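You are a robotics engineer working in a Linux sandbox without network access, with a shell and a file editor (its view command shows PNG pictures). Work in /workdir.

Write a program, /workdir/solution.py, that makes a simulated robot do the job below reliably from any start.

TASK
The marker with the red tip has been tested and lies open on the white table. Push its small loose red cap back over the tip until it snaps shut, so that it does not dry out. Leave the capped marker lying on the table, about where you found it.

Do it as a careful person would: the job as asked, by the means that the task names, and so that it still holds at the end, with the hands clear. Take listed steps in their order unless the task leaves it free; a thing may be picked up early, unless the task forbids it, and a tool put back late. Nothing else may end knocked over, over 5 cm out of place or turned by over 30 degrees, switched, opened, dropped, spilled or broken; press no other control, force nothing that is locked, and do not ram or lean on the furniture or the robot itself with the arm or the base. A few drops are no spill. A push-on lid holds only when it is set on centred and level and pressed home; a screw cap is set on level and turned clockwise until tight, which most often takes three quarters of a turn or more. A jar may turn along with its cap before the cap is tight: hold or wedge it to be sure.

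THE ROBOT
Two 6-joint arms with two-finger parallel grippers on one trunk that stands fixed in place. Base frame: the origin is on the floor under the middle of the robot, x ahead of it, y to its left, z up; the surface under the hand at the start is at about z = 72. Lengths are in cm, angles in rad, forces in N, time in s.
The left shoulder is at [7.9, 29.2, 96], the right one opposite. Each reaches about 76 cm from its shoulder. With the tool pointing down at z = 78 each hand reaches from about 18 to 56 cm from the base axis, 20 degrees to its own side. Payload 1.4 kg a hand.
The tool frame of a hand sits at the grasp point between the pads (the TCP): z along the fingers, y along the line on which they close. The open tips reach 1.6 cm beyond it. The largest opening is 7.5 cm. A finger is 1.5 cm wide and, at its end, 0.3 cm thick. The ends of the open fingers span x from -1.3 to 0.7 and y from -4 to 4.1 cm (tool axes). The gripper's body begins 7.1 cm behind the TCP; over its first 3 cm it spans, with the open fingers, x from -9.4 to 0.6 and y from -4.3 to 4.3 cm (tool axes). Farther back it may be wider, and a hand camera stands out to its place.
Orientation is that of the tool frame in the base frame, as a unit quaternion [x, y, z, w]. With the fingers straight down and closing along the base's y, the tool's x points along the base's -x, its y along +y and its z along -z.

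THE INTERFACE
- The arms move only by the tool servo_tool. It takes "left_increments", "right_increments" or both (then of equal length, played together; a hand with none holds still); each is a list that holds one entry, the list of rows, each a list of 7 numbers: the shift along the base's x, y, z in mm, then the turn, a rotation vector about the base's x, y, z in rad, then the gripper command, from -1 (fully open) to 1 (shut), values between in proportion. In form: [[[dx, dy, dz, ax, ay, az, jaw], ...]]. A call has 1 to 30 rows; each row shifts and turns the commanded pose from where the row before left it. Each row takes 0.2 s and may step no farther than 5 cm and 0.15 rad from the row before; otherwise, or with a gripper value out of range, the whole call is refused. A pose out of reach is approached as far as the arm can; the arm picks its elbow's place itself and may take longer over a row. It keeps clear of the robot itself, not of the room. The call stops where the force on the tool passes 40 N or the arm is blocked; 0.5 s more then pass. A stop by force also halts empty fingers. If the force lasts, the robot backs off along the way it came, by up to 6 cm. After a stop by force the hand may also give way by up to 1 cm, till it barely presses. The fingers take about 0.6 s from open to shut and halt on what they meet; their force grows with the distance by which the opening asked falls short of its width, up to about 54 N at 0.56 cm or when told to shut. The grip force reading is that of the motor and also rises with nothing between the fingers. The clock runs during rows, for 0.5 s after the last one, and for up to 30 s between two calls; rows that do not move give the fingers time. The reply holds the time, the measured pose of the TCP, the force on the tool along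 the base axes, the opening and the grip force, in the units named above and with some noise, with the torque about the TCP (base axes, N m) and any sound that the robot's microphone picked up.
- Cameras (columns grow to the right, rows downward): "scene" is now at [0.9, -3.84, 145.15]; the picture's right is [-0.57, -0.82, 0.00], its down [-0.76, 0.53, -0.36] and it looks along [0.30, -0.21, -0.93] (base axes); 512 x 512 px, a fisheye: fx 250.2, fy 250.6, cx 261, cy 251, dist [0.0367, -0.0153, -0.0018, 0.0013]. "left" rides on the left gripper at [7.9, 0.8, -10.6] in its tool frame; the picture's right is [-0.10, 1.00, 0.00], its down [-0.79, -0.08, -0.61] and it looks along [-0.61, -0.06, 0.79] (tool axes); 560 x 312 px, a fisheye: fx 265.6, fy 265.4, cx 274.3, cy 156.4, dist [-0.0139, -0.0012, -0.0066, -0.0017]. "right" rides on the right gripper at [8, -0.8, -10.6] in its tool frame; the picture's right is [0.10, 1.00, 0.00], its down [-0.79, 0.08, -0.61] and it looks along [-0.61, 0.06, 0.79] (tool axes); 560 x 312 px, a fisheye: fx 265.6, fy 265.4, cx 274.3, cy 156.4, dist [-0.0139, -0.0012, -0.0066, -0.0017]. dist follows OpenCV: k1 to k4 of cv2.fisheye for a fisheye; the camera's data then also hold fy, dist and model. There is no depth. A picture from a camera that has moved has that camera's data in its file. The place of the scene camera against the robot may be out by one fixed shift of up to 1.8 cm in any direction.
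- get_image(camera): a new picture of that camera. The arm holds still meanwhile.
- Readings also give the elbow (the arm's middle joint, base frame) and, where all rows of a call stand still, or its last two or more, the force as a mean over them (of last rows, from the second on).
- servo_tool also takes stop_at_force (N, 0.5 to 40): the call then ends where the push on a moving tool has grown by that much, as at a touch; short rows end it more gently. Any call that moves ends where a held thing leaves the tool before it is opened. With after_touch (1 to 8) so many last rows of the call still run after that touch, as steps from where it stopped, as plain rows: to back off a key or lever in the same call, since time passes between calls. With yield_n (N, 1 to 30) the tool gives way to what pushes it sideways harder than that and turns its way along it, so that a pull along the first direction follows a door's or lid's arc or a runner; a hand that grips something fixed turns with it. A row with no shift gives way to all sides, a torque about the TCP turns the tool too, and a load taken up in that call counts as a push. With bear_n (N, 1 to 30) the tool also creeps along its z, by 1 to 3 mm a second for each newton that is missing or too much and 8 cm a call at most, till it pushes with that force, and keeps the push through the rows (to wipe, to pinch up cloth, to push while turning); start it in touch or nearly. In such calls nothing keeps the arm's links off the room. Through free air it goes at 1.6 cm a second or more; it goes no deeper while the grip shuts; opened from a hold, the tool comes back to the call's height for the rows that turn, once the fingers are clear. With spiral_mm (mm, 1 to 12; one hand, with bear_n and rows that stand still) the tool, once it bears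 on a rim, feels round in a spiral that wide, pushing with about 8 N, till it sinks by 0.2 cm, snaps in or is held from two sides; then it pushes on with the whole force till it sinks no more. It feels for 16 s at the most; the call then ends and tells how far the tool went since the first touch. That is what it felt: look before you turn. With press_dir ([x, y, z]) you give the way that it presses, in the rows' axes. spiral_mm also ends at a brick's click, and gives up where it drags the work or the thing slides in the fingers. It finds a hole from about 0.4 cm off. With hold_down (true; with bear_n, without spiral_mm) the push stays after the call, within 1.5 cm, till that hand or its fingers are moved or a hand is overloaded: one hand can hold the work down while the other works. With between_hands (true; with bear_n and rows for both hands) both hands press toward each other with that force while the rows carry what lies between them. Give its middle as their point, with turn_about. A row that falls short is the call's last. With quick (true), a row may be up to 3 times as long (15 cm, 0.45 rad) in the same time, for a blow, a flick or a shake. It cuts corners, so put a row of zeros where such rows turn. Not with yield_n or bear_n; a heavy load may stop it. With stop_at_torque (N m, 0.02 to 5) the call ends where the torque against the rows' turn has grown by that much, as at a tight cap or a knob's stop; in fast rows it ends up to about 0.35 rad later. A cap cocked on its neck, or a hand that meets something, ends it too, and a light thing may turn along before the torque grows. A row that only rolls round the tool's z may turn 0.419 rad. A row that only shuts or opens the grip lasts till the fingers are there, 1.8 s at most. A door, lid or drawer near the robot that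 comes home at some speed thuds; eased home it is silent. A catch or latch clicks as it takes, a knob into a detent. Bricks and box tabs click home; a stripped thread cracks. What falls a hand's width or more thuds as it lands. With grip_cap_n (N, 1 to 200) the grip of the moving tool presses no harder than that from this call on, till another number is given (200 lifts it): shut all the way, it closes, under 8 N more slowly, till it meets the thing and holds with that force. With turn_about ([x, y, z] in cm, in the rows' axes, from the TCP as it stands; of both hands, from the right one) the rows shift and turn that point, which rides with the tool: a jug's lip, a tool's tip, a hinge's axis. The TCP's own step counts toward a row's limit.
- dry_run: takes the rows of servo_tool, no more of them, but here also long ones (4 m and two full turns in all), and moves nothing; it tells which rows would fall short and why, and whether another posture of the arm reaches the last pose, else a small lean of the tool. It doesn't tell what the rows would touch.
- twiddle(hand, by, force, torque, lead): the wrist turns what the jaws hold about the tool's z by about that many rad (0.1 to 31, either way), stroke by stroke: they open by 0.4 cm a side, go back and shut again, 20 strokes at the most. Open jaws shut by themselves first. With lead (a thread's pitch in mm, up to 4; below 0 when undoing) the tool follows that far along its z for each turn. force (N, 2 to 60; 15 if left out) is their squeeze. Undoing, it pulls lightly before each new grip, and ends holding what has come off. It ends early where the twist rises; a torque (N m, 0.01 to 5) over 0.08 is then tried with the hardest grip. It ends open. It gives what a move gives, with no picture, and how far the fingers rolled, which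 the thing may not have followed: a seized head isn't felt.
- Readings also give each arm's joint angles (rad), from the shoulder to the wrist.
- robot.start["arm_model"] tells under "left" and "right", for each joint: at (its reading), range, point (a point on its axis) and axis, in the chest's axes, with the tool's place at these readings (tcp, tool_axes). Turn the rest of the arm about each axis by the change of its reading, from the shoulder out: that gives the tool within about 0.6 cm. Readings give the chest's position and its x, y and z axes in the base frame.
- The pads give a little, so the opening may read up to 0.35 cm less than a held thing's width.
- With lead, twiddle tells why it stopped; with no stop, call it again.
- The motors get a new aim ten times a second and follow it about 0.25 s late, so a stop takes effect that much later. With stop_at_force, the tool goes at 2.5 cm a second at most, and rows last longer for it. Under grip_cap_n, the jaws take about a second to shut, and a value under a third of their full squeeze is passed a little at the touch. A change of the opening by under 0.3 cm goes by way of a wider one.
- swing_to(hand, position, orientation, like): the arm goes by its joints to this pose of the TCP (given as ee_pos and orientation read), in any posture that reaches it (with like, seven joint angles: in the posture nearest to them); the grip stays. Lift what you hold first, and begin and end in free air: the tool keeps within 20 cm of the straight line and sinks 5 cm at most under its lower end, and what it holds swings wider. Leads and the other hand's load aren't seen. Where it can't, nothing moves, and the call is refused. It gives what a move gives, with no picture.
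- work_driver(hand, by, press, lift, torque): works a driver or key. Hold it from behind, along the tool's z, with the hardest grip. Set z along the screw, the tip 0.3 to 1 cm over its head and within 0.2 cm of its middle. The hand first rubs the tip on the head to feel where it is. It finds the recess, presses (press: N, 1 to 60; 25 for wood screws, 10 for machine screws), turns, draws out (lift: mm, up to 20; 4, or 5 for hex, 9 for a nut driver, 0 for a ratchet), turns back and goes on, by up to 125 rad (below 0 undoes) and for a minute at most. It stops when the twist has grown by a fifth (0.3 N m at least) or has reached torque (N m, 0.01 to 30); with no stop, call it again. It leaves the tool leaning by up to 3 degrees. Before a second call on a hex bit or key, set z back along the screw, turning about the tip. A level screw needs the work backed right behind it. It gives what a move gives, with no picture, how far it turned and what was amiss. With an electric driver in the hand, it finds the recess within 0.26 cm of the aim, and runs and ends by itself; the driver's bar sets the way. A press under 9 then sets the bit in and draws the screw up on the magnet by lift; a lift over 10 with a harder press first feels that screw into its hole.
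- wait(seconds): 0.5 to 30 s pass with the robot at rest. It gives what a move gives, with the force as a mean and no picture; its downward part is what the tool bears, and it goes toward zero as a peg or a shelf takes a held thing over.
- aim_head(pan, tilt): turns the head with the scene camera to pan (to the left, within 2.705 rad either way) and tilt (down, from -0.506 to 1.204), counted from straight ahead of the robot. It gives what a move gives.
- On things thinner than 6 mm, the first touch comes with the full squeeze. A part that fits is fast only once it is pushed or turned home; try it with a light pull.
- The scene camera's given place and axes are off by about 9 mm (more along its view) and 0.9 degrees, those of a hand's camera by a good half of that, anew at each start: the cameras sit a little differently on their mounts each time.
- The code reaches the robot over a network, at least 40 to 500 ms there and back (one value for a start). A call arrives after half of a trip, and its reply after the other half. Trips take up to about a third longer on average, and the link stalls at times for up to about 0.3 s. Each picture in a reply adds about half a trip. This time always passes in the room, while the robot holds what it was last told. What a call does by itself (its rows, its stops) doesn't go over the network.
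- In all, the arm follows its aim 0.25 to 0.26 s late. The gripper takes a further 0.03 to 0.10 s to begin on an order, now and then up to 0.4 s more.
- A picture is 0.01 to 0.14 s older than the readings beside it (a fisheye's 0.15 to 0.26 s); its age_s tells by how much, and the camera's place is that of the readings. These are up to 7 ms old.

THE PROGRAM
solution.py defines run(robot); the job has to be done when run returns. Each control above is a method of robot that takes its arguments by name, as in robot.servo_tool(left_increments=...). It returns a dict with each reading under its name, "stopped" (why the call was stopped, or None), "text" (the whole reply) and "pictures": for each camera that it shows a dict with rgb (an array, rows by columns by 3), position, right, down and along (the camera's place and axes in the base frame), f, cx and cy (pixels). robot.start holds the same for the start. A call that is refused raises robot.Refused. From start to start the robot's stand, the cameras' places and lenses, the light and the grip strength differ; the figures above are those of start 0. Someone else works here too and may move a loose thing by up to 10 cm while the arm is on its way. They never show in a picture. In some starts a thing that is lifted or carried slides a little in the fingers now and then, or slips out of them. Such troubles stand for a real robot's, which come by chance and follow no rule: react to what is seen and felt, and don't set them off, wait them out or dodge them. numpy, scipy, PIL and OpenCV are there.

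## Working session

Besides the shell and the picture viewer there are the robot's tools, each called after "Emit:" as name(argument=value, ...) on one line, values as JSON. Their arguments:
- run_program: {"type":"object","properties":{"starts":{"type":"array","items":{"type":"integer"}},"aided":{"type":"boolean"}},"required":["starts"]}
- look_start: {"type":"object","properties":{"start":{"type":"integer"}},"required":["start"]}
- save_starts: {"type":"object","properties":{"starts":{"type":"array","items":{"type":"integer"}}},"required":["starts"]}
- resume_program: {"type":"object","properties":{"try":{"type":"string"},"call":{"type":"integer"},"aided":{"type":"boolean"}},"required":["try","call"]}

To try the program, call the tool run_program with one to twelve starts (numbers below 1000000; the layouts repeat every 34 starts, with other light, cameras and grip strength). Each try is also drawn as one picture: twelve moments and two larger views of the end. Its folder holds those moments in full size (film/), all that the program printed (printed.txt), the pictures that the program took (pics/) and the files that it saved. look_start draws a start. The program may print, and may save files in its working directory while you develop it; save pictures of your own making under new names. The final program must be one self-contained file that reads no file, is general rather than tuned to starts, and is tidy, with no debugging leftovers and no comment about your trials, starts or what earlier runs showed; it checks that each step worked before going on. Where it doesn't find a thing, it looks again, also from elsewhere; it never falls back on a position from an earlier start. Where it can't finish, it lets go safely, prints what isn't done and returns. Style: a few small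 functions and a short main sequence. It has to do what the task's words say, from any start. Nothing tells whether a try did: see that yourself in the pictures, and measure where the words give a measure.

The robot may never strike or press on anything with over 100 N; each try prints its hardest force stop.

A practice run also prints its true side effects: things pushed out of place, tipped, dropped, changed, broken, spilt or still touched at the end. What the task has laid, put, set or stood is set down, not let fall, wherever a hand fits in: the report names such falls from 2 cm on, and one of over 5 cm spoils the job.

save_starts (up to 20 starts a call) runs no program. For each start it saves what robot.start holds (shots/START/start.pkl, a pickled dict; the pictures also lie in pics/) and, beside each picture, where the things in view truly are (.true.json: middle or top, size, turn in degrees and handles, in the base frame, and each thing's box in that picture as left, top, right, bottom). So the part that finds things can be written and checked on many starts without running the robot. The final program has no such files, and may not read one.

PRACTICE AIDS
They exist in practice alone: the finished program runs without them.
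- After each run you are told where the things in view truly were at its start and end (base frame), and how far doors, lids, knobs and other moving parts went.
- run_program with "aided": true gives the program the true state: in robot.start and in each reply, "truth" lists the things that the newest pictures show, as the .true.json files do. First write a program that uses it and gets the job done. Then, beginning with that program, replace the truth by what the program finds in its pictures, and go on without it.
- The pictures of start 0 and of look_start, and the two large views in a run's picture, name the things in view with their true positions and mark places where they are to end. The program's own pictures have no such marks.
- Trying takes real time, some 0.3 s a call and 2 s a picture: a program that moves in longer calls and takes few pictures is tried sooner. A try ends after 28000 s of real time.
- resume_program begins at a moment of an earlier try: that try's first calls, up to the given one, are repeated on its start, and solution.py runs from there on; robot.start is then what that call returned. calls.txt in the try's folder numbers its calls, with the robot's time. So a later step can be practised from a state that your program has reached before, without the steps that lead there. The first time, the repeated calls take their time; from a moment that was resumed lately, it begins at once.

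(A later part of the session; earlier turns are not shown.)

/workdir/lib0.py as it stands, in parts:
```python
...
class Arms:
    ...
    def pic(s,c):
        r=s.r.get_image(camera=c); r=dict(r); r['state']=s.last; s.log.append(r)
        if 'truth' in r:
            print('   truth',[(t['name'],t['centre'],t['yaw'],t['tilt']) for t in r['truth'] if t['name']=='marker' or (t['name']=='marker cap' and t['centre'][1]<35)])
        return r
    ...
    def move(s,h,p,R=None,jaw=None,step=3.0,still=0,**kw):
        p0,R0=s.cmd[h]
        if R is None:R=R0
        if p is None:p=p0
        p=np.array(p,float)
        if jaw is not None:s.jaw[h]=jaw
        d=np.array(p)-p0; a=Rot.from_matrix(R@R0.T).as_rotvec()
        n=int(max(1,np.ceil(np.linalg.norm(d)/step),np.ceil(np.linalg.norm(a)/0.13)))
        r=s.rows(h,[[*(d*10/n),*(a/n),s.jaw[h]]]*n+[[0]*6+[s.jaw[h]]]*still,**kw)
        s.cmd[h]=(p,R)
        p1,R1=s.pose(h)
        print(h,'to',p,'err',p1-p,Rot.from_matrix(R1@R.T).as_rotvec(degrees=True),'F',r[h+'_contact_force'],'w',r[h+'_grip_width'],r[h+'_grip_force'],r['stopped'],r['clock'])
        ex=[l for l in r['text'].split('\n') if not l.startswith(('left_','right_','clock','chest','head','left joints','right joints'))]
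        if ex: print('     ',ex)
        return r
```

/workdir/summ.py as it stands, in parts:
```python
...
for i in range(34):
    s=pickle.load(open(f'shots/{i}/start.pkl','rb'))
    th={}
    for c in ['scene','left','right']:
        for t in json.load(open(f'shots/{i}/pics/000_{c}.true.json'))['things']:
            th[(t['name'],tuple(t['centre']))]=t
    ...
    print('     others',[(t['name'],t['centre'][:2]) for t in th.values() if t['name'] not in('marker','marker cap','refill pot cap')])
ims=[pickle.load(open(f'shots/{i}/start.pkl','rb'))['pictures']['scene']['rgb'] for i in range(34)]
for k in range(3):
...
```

View /workdir/pics/m.png

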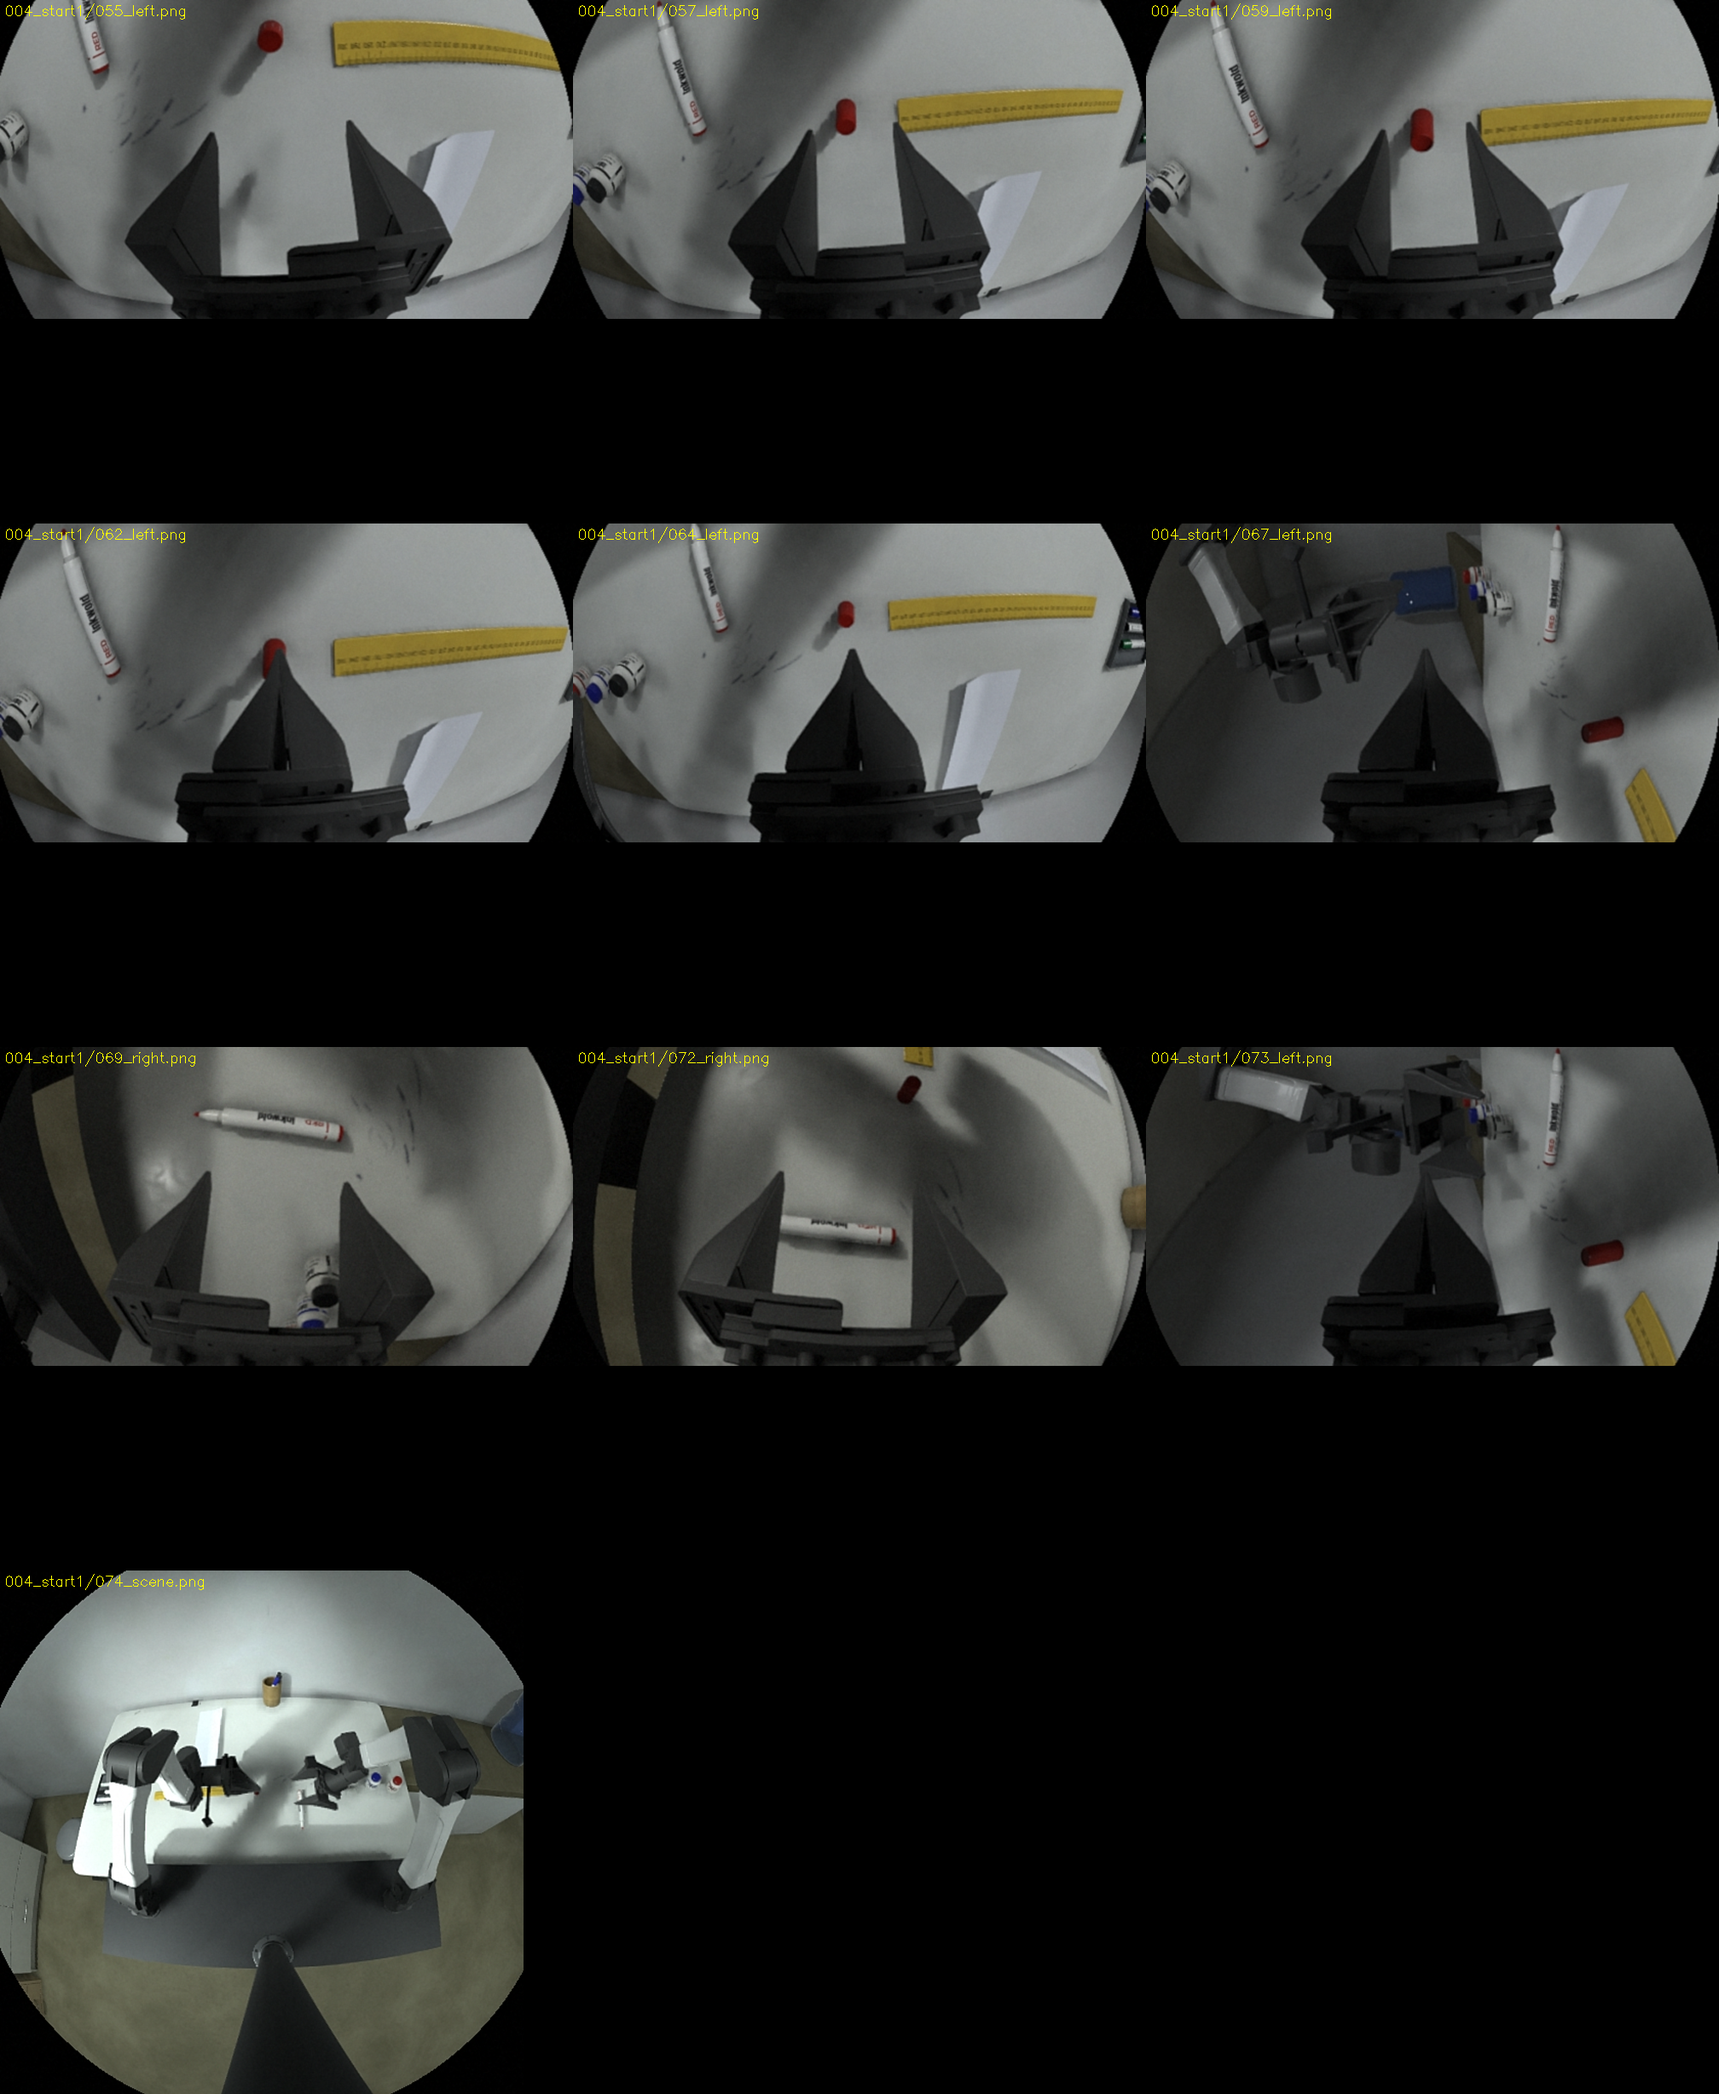

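```bash
cd /workdir; cat > kin.py <<'E'
import numpy as np
from scipy.spatial.transform import Rotation as Rot
J=[0,1,3,4,5,6]
class Kin:
    def __init__(s,start,h):
        m=start['arm_model'][h]; C=np.array(start['chest axes']).T; c=np.array(start['chest position'])
        s.at=np.array(m['at'])[J]; s.rng=np.array(m['range'])[J]
        s.pt=np.array(m['point'])[J]@C.T+c; s.ax=np.array(m['axis'])[J]@C.T; s.ax/=np.linalg.norm(s.ax,axis=1)[:,None]
        s.tcp=C@m['tcp']+c; s.R=Rot.from_matrix(C@np.array(m['tool_axes']).T).as_matrix()
    def fk(s,q,jac=False):
        R=np.eye(3);t=np.zeros(3);A=[];P=[]
        for a,p,d in zip(s.ax,s.pt,q-s.at):
            A.append(R@a);P.append(R@p+t)
            r=Rot.from_rotvec(a*d).as_matrix(); t=t+R@(p-r@p); R=R@r
        x=R@s.tcp+t
        if jac:
            A=np.array(A);P=np.array(P)
            return x,R@s.R,np.vstack([np.cross(A,x-P).T,A.T]),P
        return x,R@s.R
    def ik(s,p,R,q0,it=40):
        q=np.array(q0,float);W=np.array([1,1,1,20,20,20.])
        for i in range(it):
            x,r,Jm,_=s.fk(q,True)
            e=np.r_[p-x,Rot.from_matrix(R@r.T).as_rotvec()]*W
            if np.linalg.norm(e)<1e-3:break
            Jm=Jm*W[:,None]
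            d=np.linalg.solve(Jm.T@Jm+0.3*np.eye(6),Jm.T@e)
            q=np.clip(q+d/max(1,abs(d).max()/0.3),s.rng[:,0],s.rng[:,1])
        return q,np.linalg.norm(e)
E
cat > an1.py <<'E'
import pickle,numpy as np
from kin import *
np.set_printoptions(precision=2,suppress=True,linewidth=200)
L=pickle.load(open('runs/004_start1/log.pkl','rb'))
K={h:Kin(L[0],h) for h in('left','right')}
for r in L[::6]+L[-12:]:
    if 'left_ee_pos' not in r: continue
    for h in K:
        x,R=K[h].fk(np.array(r[h+'_joint angles'])[J])
        print(h,x-r[h+'_ee_pos'],Rot.from_matrix(R@Rot.from_quat(r[h+'_orientation']).as_matrix().T).as_rotvec(degrees=True),end=' ')
    print()
DOWN=np.array([[-1.,0,0],[0,1,0],[0,0,-1]])
p=np.array([43,4,85.7]);ps=[p]*3
for ax in range(3):
    for d in [1]*6+[-1]*8:
        p=p+np.eye(3)[ax]*0.1*d;ps.append(p)
q00=None
for p,r in zip(ps,L[1:]):
    q=np.array(r['left_joint angles'])[J]; qc,e=K['left'].ik(p,DOWN,q,200)
    if q00 is None:q00=qc
    print(p,np.round((qc-q00)*1000),np.round((q-q00)*1000),np.round((q-qc)*1000))
E
python3 an1.py
```

```text
left [-0.01 -0.03  0.03] [-0.03 -0.08 -0.01] right [ 0.01 -0.01 -0.01] [-0.02  0.03 -0.02] 
left [-0.04 -0.1   0.09] [-0.08 -0.08 -0.12] right [ 0.02 -0.07 -0.01] [-0.02  0.03 -0.13] 
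left [-0.   -0.06  0.04] [-0.06 -0.07 -0.01] right [ 0.02 -0.07 -0.01] [-0.02  0.03 -0.13] 
left [-0.01 -0.05  0.05] [-0.04  0.02 -0.01] right [ 0.02 -0.07 -0.01] [-0.02  0.03 -0.13] 
left [ 0.03 -0.05  0.06] [-0.1  -0.08 -0.01] right [ 0.03 -0.07  0.05] [ 0.01 -0.08 -0.13] 
left [-0.03 -0.05 -0.04] [-0.06  0.04 -0.01] right [ 0.04 -0.07  0.05] [ 0.01 -0.08 -0.13] 
left [-0.01  0.01 -0.01] [-0.02 -0.02 -0.01] right [ 0.04 -0.07  0.05] [ 0.01 -0.08 -0.13] 
left [-0.   -0.03  0.03] [ 0.   -0.05 -0.01] right [ 0.04 -0.07  0.05] [ 0.01 -0.08 -0.13] 
left [-0.03 -0.01  0.01] [ 0.03  0.14 -0.01] right [ 0.04 -0.08  0.05] [ 0.01 -0.08 -0.13] 
left [ 0.   -0.02  0.01] [ 0.11  0.02 -0.01] right [ 0.04 -0.07  0.05] [ 0.01 -0.08 -0.13] 
left [-0.02 -0.03  0.03] [ 0.02  0.01 -0.05] right [-0.   -0.05  0.03] [ 0.02  0.03 -0.11] 
left [ 0.01 -0.02  0.  ] [ 0.09 -0.08 -0.01] right [ 0.04 -0.08  0.05] [ 0.01 -0.08 -0.13] 
left [ 0.   -0.02  0.01] [ 0.11  0.02 -0.01] right [ 0.04 -0.07  0.05] [ 0.01 -0.08 -0.13] 
left [-0.01 -0.02  0.02] [ 0.02  0.01 -0.05] right [ 0.04 -0.08  0.05] [ 0.01 -0.08 -0.13] 
left [-0.02 -0.02  0.03] [ 0.02  0.01 -0.05] right [-0.03 -0.04  0.02] [ 0.01 -0.01  0.07] 
left [-0.02 -0.03  0.03] [ 0.02  0.01 -0.05] right [-0.   -0.05  0.03] [ 0.02  0.03 -0.11] 
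[43.   4.  85.7] [0. 0. 0. 0. 0. 0.] [ -3. -11.  -1.   0.   3.  -7.] [ -3. -11.  -1.   0.   3.  -7.]
[43.   4.  85.7] [0. 0. 0. 0. 0. 0.] [ -3. -11.  -1.   0.   3.  -7.] [ -3. -11.  -1.   0.   3.  -7.]
[43.   4.  85.7] [0. 0. 0. 0. 0. 0.] [ -3. -11.  -1.   0.   3.  -7.] [ -3. -11.  -1.   0.   3.  -7.]
[43.1  4.  85.7] [ -1.   5. -10.   5.  -0.  -1.] [ -3.  -4. -13.   7.   3.  -7.] [-2. -9. -3.  3.  3. -6.]
[43.2  4.  85.7] [ -2.  11. -20.   9.  -0.  -2.] [ -1.  -4. -13.   7.   3.  -5.] [  1. -15.   7.  -2.   3.  -3.]
[43.3  4.  85.7] [ -3.  16. -30.  14.  -0.  -3.] [ -1.  -1. -19.   8.   3.  -7.] [  2. -17.  11.  -5.   3.  -4.]
[43.4  4.  85.7] [ -4.  22. -40.  19.  -0.  -4.] [ -3.  12. -41.  21.   3.  -5.] [  1. -10.  -1.   3.   3.  -1.]
[43.5  4.  85.7] [ -5.  27. -51.  24.  -0.  -5.] [ -3.  10. -41.  21.   3.  -5.] [  2. -17.  10.  -2.   3.  -0.]
[43.6  4.  85.7] [ -6.  33. -61.  28.  -0.  -6.] [ -5.  20. -54.  24.   3.  -7.] [  1. -13.   7.  -4.   3.  -1.]
[43.5  4.  85.7] [ -5.  27. -51.  24.   0.  -5.] [ -5.  20. -48.  21.   3.  -7.] [ 0. -7.  3. -2.  3. -2.]
[43.4  4.  85.7] [ -4.  22. -40.  19.   0.  -4.] [ -5.  20. -48.  21.   3.  -7.] [-1. -2. -8.  3.  3. -3.]
[43.3  4.  85.7] [ -3.  16. -30.  14.   0.  -3.] [ -3.  19. -33.  14.   3.  -5.] [-0.  3. -3.  0.  3. -2.]
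[43.2  4.  85.7] [ -2.  11. -20.   9.  -0.  -2.] [ -3.  20. -19.   7.   3.  -5.] [-1.  9.  1. -2.  3. -3.]
[43.1  4.  85.7] [ -1.   5. -10.   5.  -0.  -1.] [ -3.  20. -19.   7.   3.  -5.] [-2. 15. -9.  3.  3. -4.]
[43.   4.  85.7] [-0.  0. -0.  0. -0. -0.] [ -1.  19. -13.   7.   3.  -5.] [ -1.  19. -13.   7.   3.  -5.]
[42.9  4.  85.7] [ 1. -5. 10. -4. -0.  1.] [-1. 15. -1.  1.  3. -5.] [ -2.  20. -11.   6.   3.  -7.]
[42.8  4.  85.7] [  2. -10.  19.  -9.  -0.   2.] [-1. 13.  4. -2.  3. -3.] [ -3.  23. -15.   7.   3.  -6.]
[42.8  4.1 85.7] [  0. -14.  25. -12.  -0.   0.] [-1.  3. 22. -9.  3. -3.] [-2. 16. -3.  3.  3. -4.]
[42.8  4.2 85.7] [ -1. -17.  31. -14.  -0.  -1.] [ -1.   3.  23. -11.   3.  -3.] [ 0. 20. -8.  4.  3. -2.]
[42.8  4.3 85.7] [ -3. -20.  37. -17.  -0.  -3.] [ -3.  -1.  29. -11.   3.  -5.] [-0. 19. -8.  6.  3. -2.]
[42.8  4.4 85.7] [ -5. -23.  42. -20.  -0.  -5.] [ -7.  -6.  41. -21.   3.  -5.] [-2. 17. -1. -1.  3. -1.]
[42.8  4.5 85.7] [ -7. -26.  48. -22.   0.  -7.] [ -5.  -8.  46. -21.   3.  -5.] [ 1. 18. -2.  2.  3.  1.]
[42.8  4.6 85.7] [ -8. -29.  54. -25.   0.  -8.] [ -7. -15.  56. -27.   3.  -5.] [ 1. 14.  2. -2.  3.  3.]
[42.8  4.5 85.7] [ -7. -26.  48. -22.  -0.  -7.] [ -5. -15.  56. -27.   3.  -5.] [ 1. 11.  8. -4.  3.  1.]
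[42.8  4.4 85.7] [ -5. -23.  42. -20.  -0.  -5.] [ -5. -15.  56. -27.   3.  -5.] [-0.  8. 14. -7.  3. -1.]
[42.8  4.3 85.7] [ -3. -20.  37. -17.  -0.  -3.] [ -3. -15.  55. -27.   3.  -5.] [ -0.   5.  18. -10.   3.  -2.]
[42.8  4.2 85.7] [ -1. -17.  31. -14.  -0.  -1.] [ -1. -15.  46. -25.   3.  -5.] [  0.   2.  15. -10.   3.  -4.]
[42.8  4.1 85.7] [  0. -14.  25. -12.  -0.   0.] [ -1. -15.  37. -20.   3.  -3.] [-2. -2. 12. -8.  3. -4.]
[42.8  4.  85.7] [  2. -10.  19.  -9.  -0.   2.] [ -1. -15.  37. -20.   3.  -3.] [ -3.  -5.  18. -11.   3.  -6.]
[42.8  3.9 85.7] [ 4. -7. 13. -6. -0.  4.] [  2. -13.  29. -16.   3.  -0.] [ -2.  -6.  16. -10.   3.  -4.]
[42.8  3.8 85.7] [ 6. -4.  7. -3. -0.  6.] [  2. -13.  13.  -7.   3.  -0.] [-4. -9.  6. -3.  3. -6.]
[42.8  3.8 85.8] [ 6. -4.  4.  0. -0.  6.] [  2. -13.  13.  -6.   3.  -0.] [-4. -9.  9. -6.  3. -6.]
[42.8  3.8 85.9] [ 6. -4.  0.  4. -0.  6.] [  4. -11.  -3.   5.   3.  -0.] [-2. -7. -3.  1.  3. -6.]
[42.8  3.8 86. ] [ 6. -5. -3.  8. -0.  6.] [  2. -11.  -6.   8.   3.  -0.] [-4. -6. -3.  1.  3. -6.]
[42.8  3.8 86.1] [ 6. -5. -7. 12. -0.  6.] [  4. -11.  -6.  12.   3.  -0.] [-2. -6.  1.  1.  3. -6.]
[42.8  3.8 86.2] [  6.  -5. -10.  15.  -0.   6.] [  2. -11. -10.  15.   3.  -0.] [-4. -6.  0.  0.  3. -6.]
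[42.8  3.8 86.3] [  6.  -6. -14.  19.  -0.   6.] [  2. -11. -17.  21.   3.  -0.] [-4. -6. -3.  2.  3. -6.]
[42.8  3.8 86.2] [  6.  -5. -10.  15.  -0.   6.] [  2. -11. -17.  21.   3.  -0.] [-4. -6. -7.  6.  3. -6.]
[42.8  3.8 86.1] [ 6. -5. -7. 12. -0.  6.] [  2. -11. -15.  15.   3.  -0.] [-4. -6. -8.  4.  3. -6.]
[42.8  3.8 86. ] [ 6. -5. -3.  8. -0.  6.] [  4. -11. -15.  15.   3.   2.] [ -2.  -6. -12.   8.   3.  -4.]
[42.8  3.8 85.9] [ 6. -4.  0.  4. -0.  6.] [  4. -11. -12.  10.   3.   2.] [ -2.  -7. -12.   6.   3.  -4.]
[42.8  3.8 85.8] [ 6. -4.  4.  0. -0.  6.] [  4. -11.  -3.   5.   3.   2.] [-2. -7. -7.  5.  3. -4.]
[42.8  3.8 85.7] [ 6. -4.  7. -3. -0.  6.] [  4. -11.   2.   1.   3.   2.] [-2. -7. -5.  5.  3. -4.]
[42.8  3.8 85.6] [ 6. -3. 10. -7. -0.  6.] [  4. -11.   4.  -4.   3.   2.] [-2. -8. -6.  3.  3. -4.]
[42.8  3.8 85.5] [  6.  -3.  14. -11.  -0.   6.] [  4. -11.  15.  -9.   3.   2.] [-2. -8.  1.  2.  3. -4.]
```

```bash
cd /workdir; cat > cam.py <<'E'
import numpy as np, cv2
def project(pic,P):
    C=np.array([pic['right'],pic['down'],pic['along']])
    X=(np.asarray(P,float)-pic['position'])@C.T
    r=np.hypot(X[...,0],X[...,1])+1e-9; t=np.arctan2(r,X[...,2]); k=pic['dist']
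    d=t*(1+k[0]*t**2+k[1]*t**4+k[2]*t**6+k[3]*t**8)/r
    return np.stack([pic['cx']+pic['f']*d*X[...,0],pic['cy']+pic['fy']*d*X[...,1]],-1)
def rays(pic,uv):
    uv=np.asarray(uv,float)
    x=(uv[...,0]-pic['cx'])/pic['f'];y=(uv[...,1]-pic['cy'])/pic['fy']; d=np.hypot(x,y)+1e-9;t=d.copy();k=pic['dist']
    for i in range(8): t=d/(1+k[0]*t**2+k[1]*t**4+k[2]*t**6+k[3]*t**8)
    X=np.stack([np.sin(t)*x/d,np.sin(t)*y/d,np.cos(t)],-1)
    return X@np.array([pic['right'],pic['down'],pic['along']])
E
cat > an2.py <<'E'
import pickle,json,numpy as np,cv2
from cam import *
ims=[]
for i in range(0,12):
    s=pickle.load(open(f'shots/{i}/start.pkl','rb'))
    th={}
    for c in ['scene','left','right']:
        for t in json.load(open(f'shots/{i}/pics/000_{c}.true.json'))['things']:
            th[(t['name'],tuple(t['centre']))]=t
    for c in ['left','right']:
        p=s['pictures'][c]; im=p['rgb'][...,::-1].copy()
        for t in th.values():
            P=[t['centre']]
            if t['name']=='marker':P=[np.array(t['centre'])+[d,0,0] for d in(-6.6,6.6)]
            if t['name']=='ruler':P=[np.array(t['centre'])+[-.035*d,d,0] for d in(-15.6,15.6)]
            if t['name']=='ink refill pot':continue
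            for u in project(p,P): cv2.circle(im,tuple(int(round(x)) for x in u),2,(0,255,0),-1)
        cv2.putText(im,f'{i}{c}',(5,18),0,0.55,(0,255,255),1)
        ims.append(im)
cv2.imwrite('pics/m.png',np.vstack([np.hstack(ims[r:r+4]) for r in range(0,len(ims),4)]))
E
python3 an2.py
```

```text
(no output)
```

View /workdir/pics/m.png

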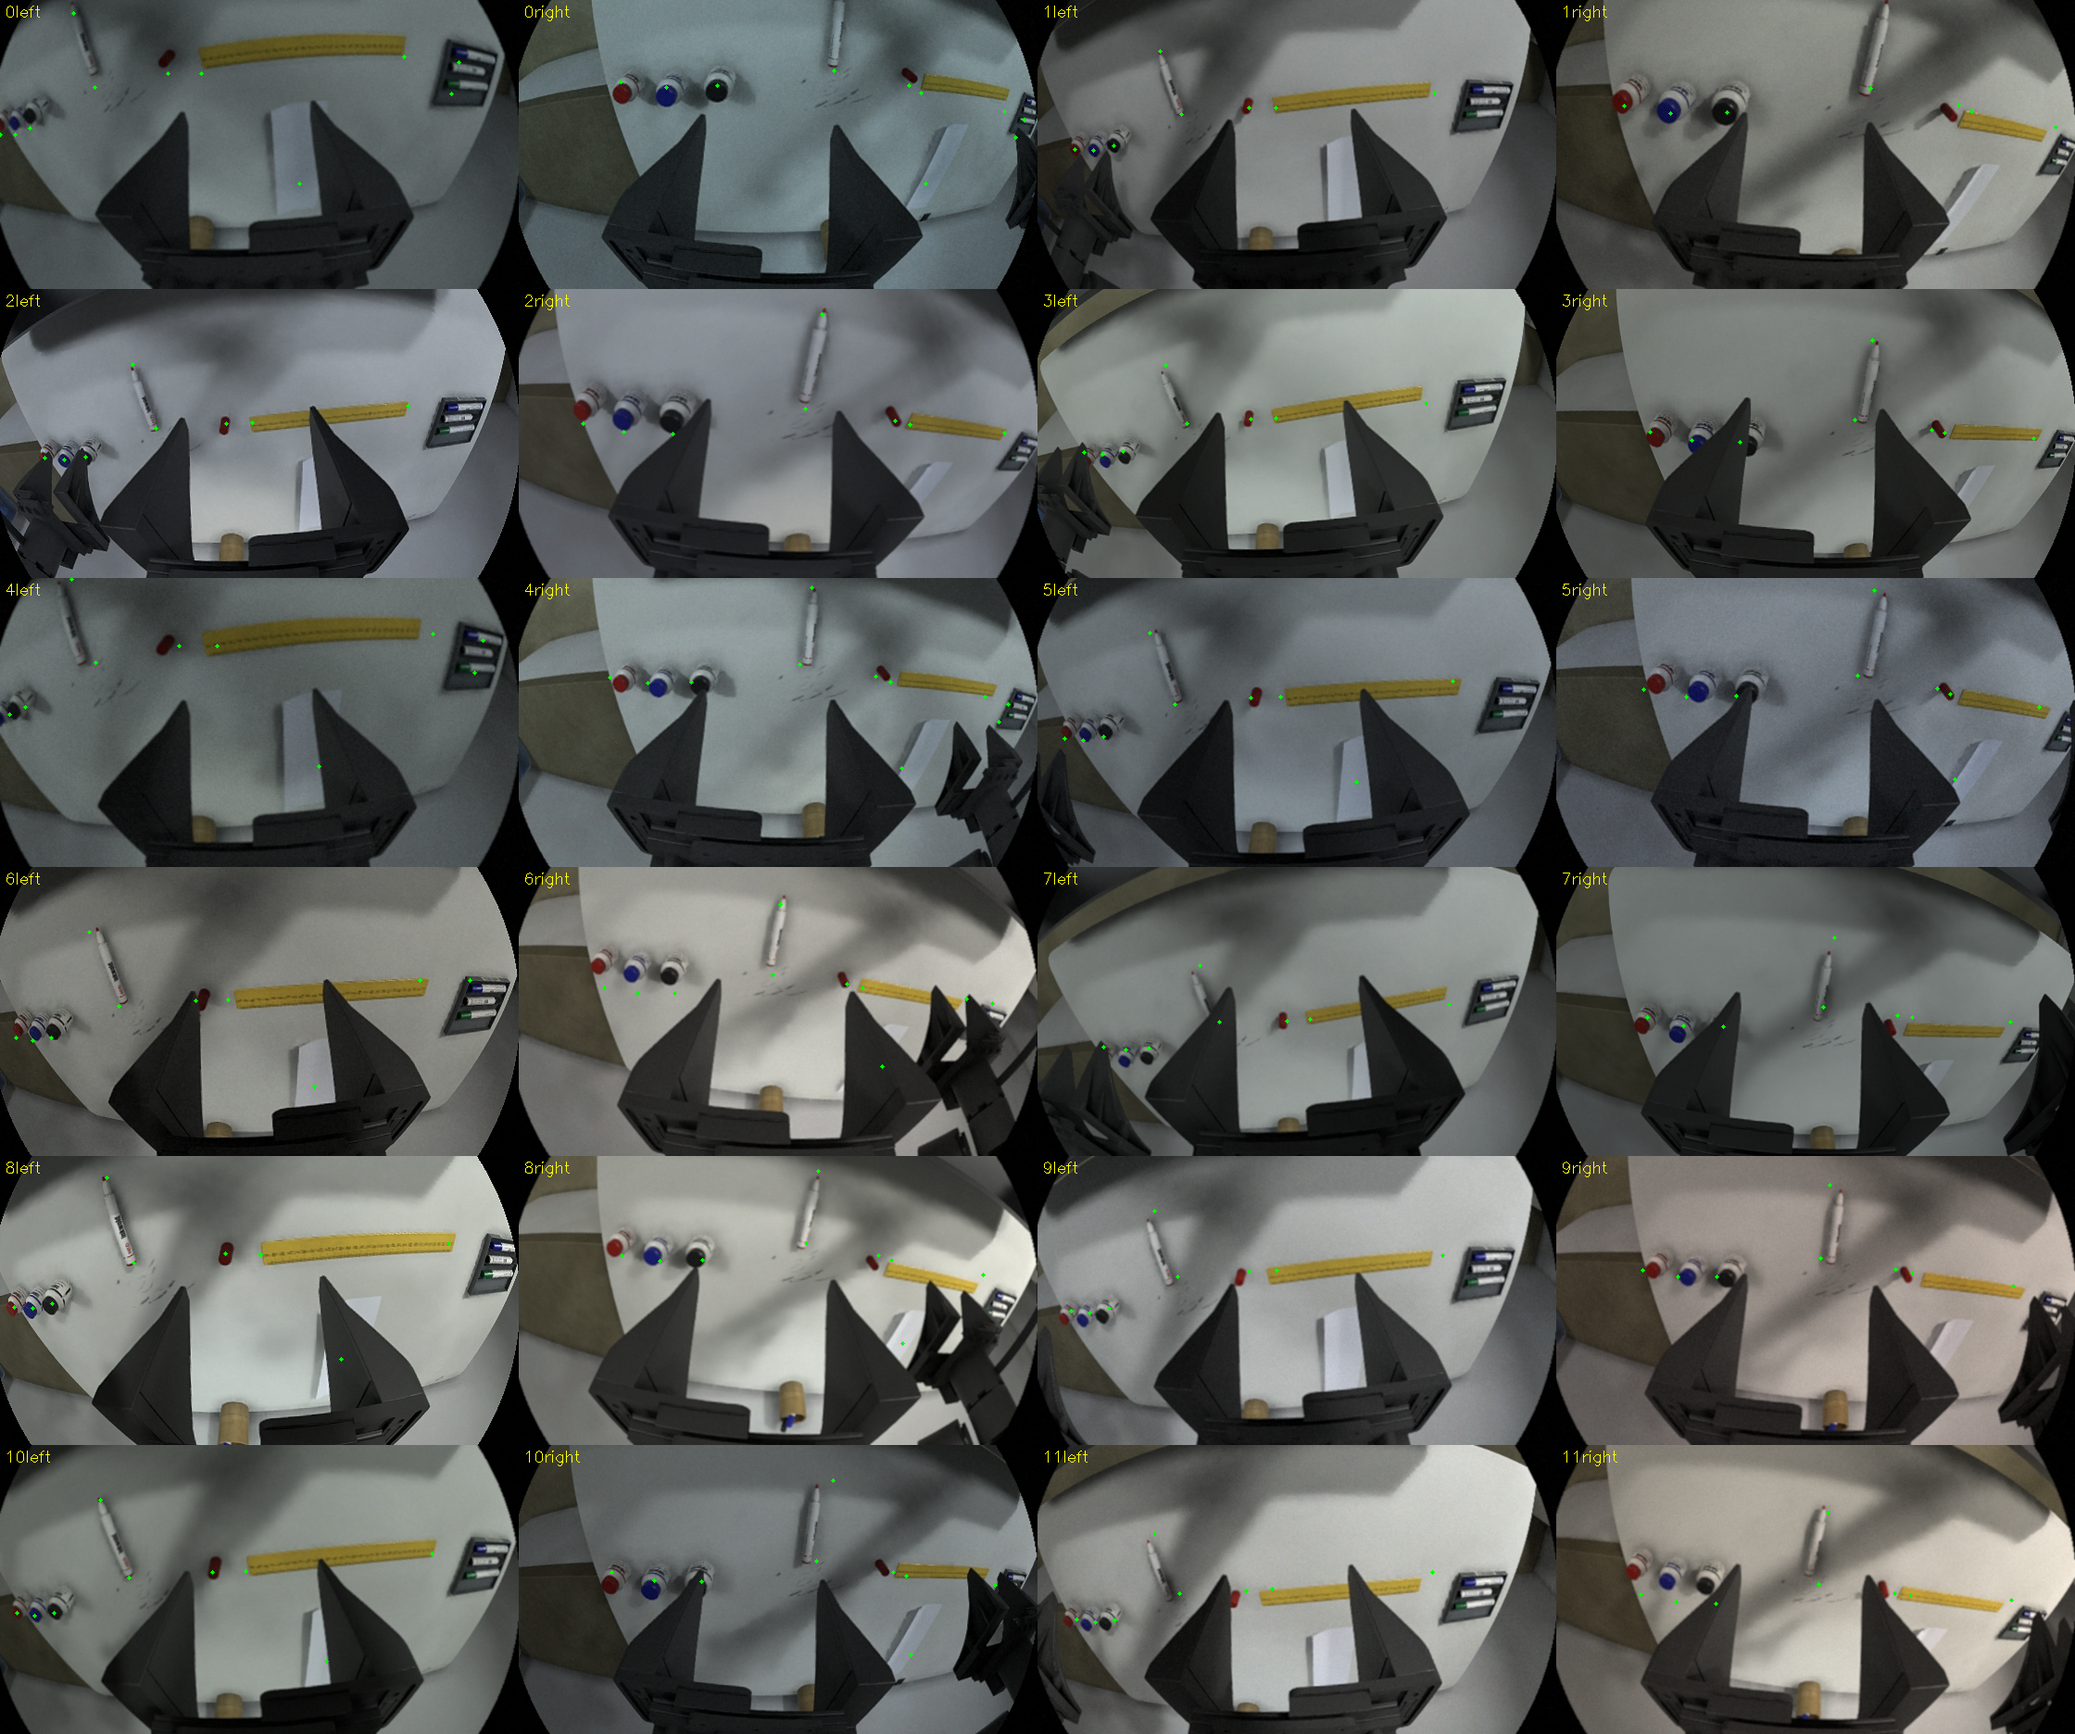

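```bash
cd /workdir; cat > an3.py <<'E'
import pickle,json,numpy as np,cv2
from cam import *
from scipy.spatial.transform import Rotation as Rot
np.set_printoptions(precision=2,suppress=True,linewidth=200)
ims=[]
for i in range(0,16):
    s=pickle.load(open(f'shots/{i}/start.pkl','rb'))
    for c in ['left','right']:
        p=s['pictures'][c]; im=p['rgb'][...,::-1].copy()
        R=Rot.from_quat(s[c+'_orientation']).as_matrix(); t=np.array(s[c+'_ee_pos'])
        print(i,c,R.T@(p['position']-t),R.T@p['right'],R.T@p['along'],p['f'],p['fy'],p['cx'],p['cy'],p['dist']*100,s[c+'_grip_width'])
        im=cv2.resize(im,None,fx=2,fy=2,interpolation=cv2.INTER_CUBIC)
        for y in(-3.75,3.75):
            for P in ([0,y,1.6],[0,y,0],[0.6,y,-7.1]):
                u=project(p,t+R@P)*2+.5; cv2.circle(im,tuple(int(round(x)) for x in u),2,(0,255,0),-1)
        im=im[160:624,280:840]
        cv2.putText(im,f'{i}{c}',(5,18),0,0.55,(0,255,255),1)
        ims.append(im)
cv2.imwrite('pics/m.png',np.vstack([np.hstack(ims[r:r+4]) for r in range(0,12,4)]))
E
python3 an3.py
```

```text
0 left [  8.01   0.66 -10.63] [-0.1  1.  -0. ] [-0.61 -0.06  0.79] 265.6 265.4 274.3 156.4 [-1.39 -0.12 -0.66 -0.17] 7.5
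0 right [  7.97  -0.8  -10.47] [0.1 1.  0. ] [-0.61  0.06  0.79] 265.6 265.4 274.3 156.4 [-1.39 -0.12 -0.66 -0.17] 7.5
1 left [  7.98   0.83 -10.66] [-0.1  1.  -0. ] [-0.61 -0.06  0.79] 265.6 265.4 274.3 156.4 [-1.39 -0.12 -0.66 -0.17] 7.5
1 right [  7.94  -0.8  -10.51] [ 0.1  1.  -0. ] [-0.61  0.06  0.79] 265.6 265.4 274.3 156.4 [-1.39 -0.12 -0.66 -0.17] 7.5
2 left [  8.04   0.8  -10.64] [-0.1  1.  -0. ] [-0.61 -0.06  0.79] 265.6 265.4 274.3 156.4 [-1.39 -0.12 -0.66 -0.17] 7.5
2 right [  7.95  -0.77 -10.52] [ 0.1  1.  -0. ] [-0.61  0.06  0.79] 265.6 265.4 274.3 156.4 [-1.39 -0.12 -0.66 -0.17] 7.5
3 left [  7.93   0.65 -10.64] [-0.1  1.  -0. ] [-0.61 -0.06  0.79] 265.6 265.4 274.3 156.4 [-1.39 -0.12 -0.66 -0.17] 7.5
3 right [  7.94  -0.78 -10.47] [ 0.1  1.  -0. ] [-0.61  0.06  0.79] 265.6 265.4 274.3 156.4 [-1.39 -0.12 -0.66 -0.17] 7.5
4 left [  8.01   0.68 -10.65] [-0.1  1.   0. ] [-0.61 -0.06  0.79] 265.6 265.4 274.3 156.4 [-1.39 -0.12 -0.66 -0.17] 7.5
4 right [  7.94  -0.81 -10.46] [0.1 1.  0. ] [-0.61  0.06  0.79] 265.6 265.4 274.3 156.4 [-1.39 -0.12 -0.66 -0.17] 7.5
5 left [  7.95   0.93 -10.64] [-0.1  1.  -0. ] [-0.61 -0.06  0.79] 265.6 265.4 274.3 156.4 [-1.39 -0.12 -0.66 -0.17] 7.5
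5 right [  7.95  -0.79 -10.41] [ 0.1  1.  -0. ] [-0.61  0.06  0.79] 265.6 265.4 274.3 156.4 [-1.39 -0.12 -0.66 -0.17] 7.5
6 left [  7.97   0.92 -10.65] [-0.1  1.  -0. ] [-0.61 -0.06  0.79] 265.6 265.4 274.3 156.4 [-1.39 -0.12 -0.66 -0.17] 7.51
6 right [  7.98  -0.76 -10.43] [0.1 1.  0. ] [-0.61  0.06  0.79] 265.6 265.4 274.3 156.4 [-1.39 -0.12 -0.66 -0.17] 7.51
7 left [  7.97   0.69 -10.63] [-0.1  1.   0. ] [-0.61 -0.06  0.79] 265.6 265.4 274.3 156.4 [-1.39 -0.12 -0.66 -0.17] 7.5
7 right [  7.96  -0.82 -10.44] [ 0.1  1.  -0. ] [-0.61  0.06  0.79] 265.6 265.4 274.3 156.4 [-1.39 -0.12 -0.66 -0.17] 7.5
8 left [  7.89   0.88 -10.66] [-0.09  1.    0.  ] [-0.61 -0.06  0.79] 265.6 265.4 274.3 156.4 [-1.39 -0.12 -0.66 -0.17] 7.5
8 right [  7.93  -0.79 -10.52] [ 0.1  1.  -0. ] [-0.61  0.06  0.79] 265.6 265.4 274.3 156.4 [-1.39 -0.12 -0.66 -0.17] 7.5
9 left [  8.     0.87 -10.68] [-0.1  1.   0. ] [-0.61 -0.06  0.79] 265.6 265.4 274.3 156.4 [-1.39 -0.12 -0.66 -0.17] 7.51
9 right [  7.95  -0.75 -10.47] [0.1 1.  0. ] [-0.61  0.06  0.79] 265.6 265.4 274.3 156.4 [-1.39 -0.12 -0.66 -0.17] 7.51
10 left [  7.99   0.71 -10.64] [-0.1  1.   0. ] [-0.61 -0.06  0.79] 265.6 265.4 274.3 156.4 [-1.39 -0.12 -0.66 -0.17] 7.5
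10 right [  7.97  -0.78 -10.49] [ 0.1  1.  -0. ] [-0.61  0.06  0.79] 265.6 265.4 274.3 156.4 [-1.39 -0.12 -0.66 -0.17] 7.5
11 left [  8.     0.65 -10.63] [-0.1  1.   0. ] [-0.61 -0.06  0.79] 265.6 265.4 274.3 156.4 [-1.39 -0.12 -0.66 -0.17] 7.5
11 right [  7.95  -0.77 -10.44] [0.1 1.  0. ] [-0.61  0.06  0.79] 265.6 265.4 274.3 156.4 [-1.39 -0.12 -0.66 -0.17] 7.5
12 left [  8.09   0.73 -10.61] [-0.1  1.  -0. ] [-0.61 -0.06  0.79] 265.6 265.4 274.3 156.4 [-1.39 -0.12 -0.66 -0.17] 7.49
12 right [  7.97  -0.82 -10.48] [ 0.1  1.  -0. ] [-0.61  0.06  0.79] 265.6 265.4 274.3 156.4 [-1.39 -0.12 -0.66 -0.17] 7.49
13 left [  7.94   0.7  -10.67] [-0.1  1.   0. ] [-0.61 -0.06  0.79] 265.6 265.4 274.3 156.4 [-1.39 -0.12 -0.66 -0.17] 7.49
13 right [  7.93  -0.78 -10.53] [ 0.1  1.  -0. ] [-0.61  0.06  0.79] 265.6 265.4 274.3 156.4 [-1.39 -0.12 -0.66 -0.17] 7.49
14 left [  7.95   0.9  -10.64] [-0.09  1.   -0.  ] [-0.61 -0.06  0.79] 265.6 265.4 274.3 156.4 [-1.39 -0.12 -0.66 -0.17] 7.49
14 right [ 7.55 -0.76 -9.95] [ 0.1  1.  -0. ] [-0.61  0.06  0.79] 265.6 265.4 274.3 156.4 [-1.39 -0.12 -0.66 -0.17] 7.49
15 left [  7.82   0.85 -10.65] [-0.1  1.   0. ] [-0.61 -0.06  0.79] 265.6 265.4 274.3 156.4 [-1.39 -0.12 -0.66 -0.17] 7.5
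15 right [  7.93  -0.78 -10.49] [ 0.1  1.  -0. ] [-0.61  0.06  0.79] 265.6 265.4 274.3 156.4 [-1.39 -0.12 -0.66 -0.17] 7.5
```

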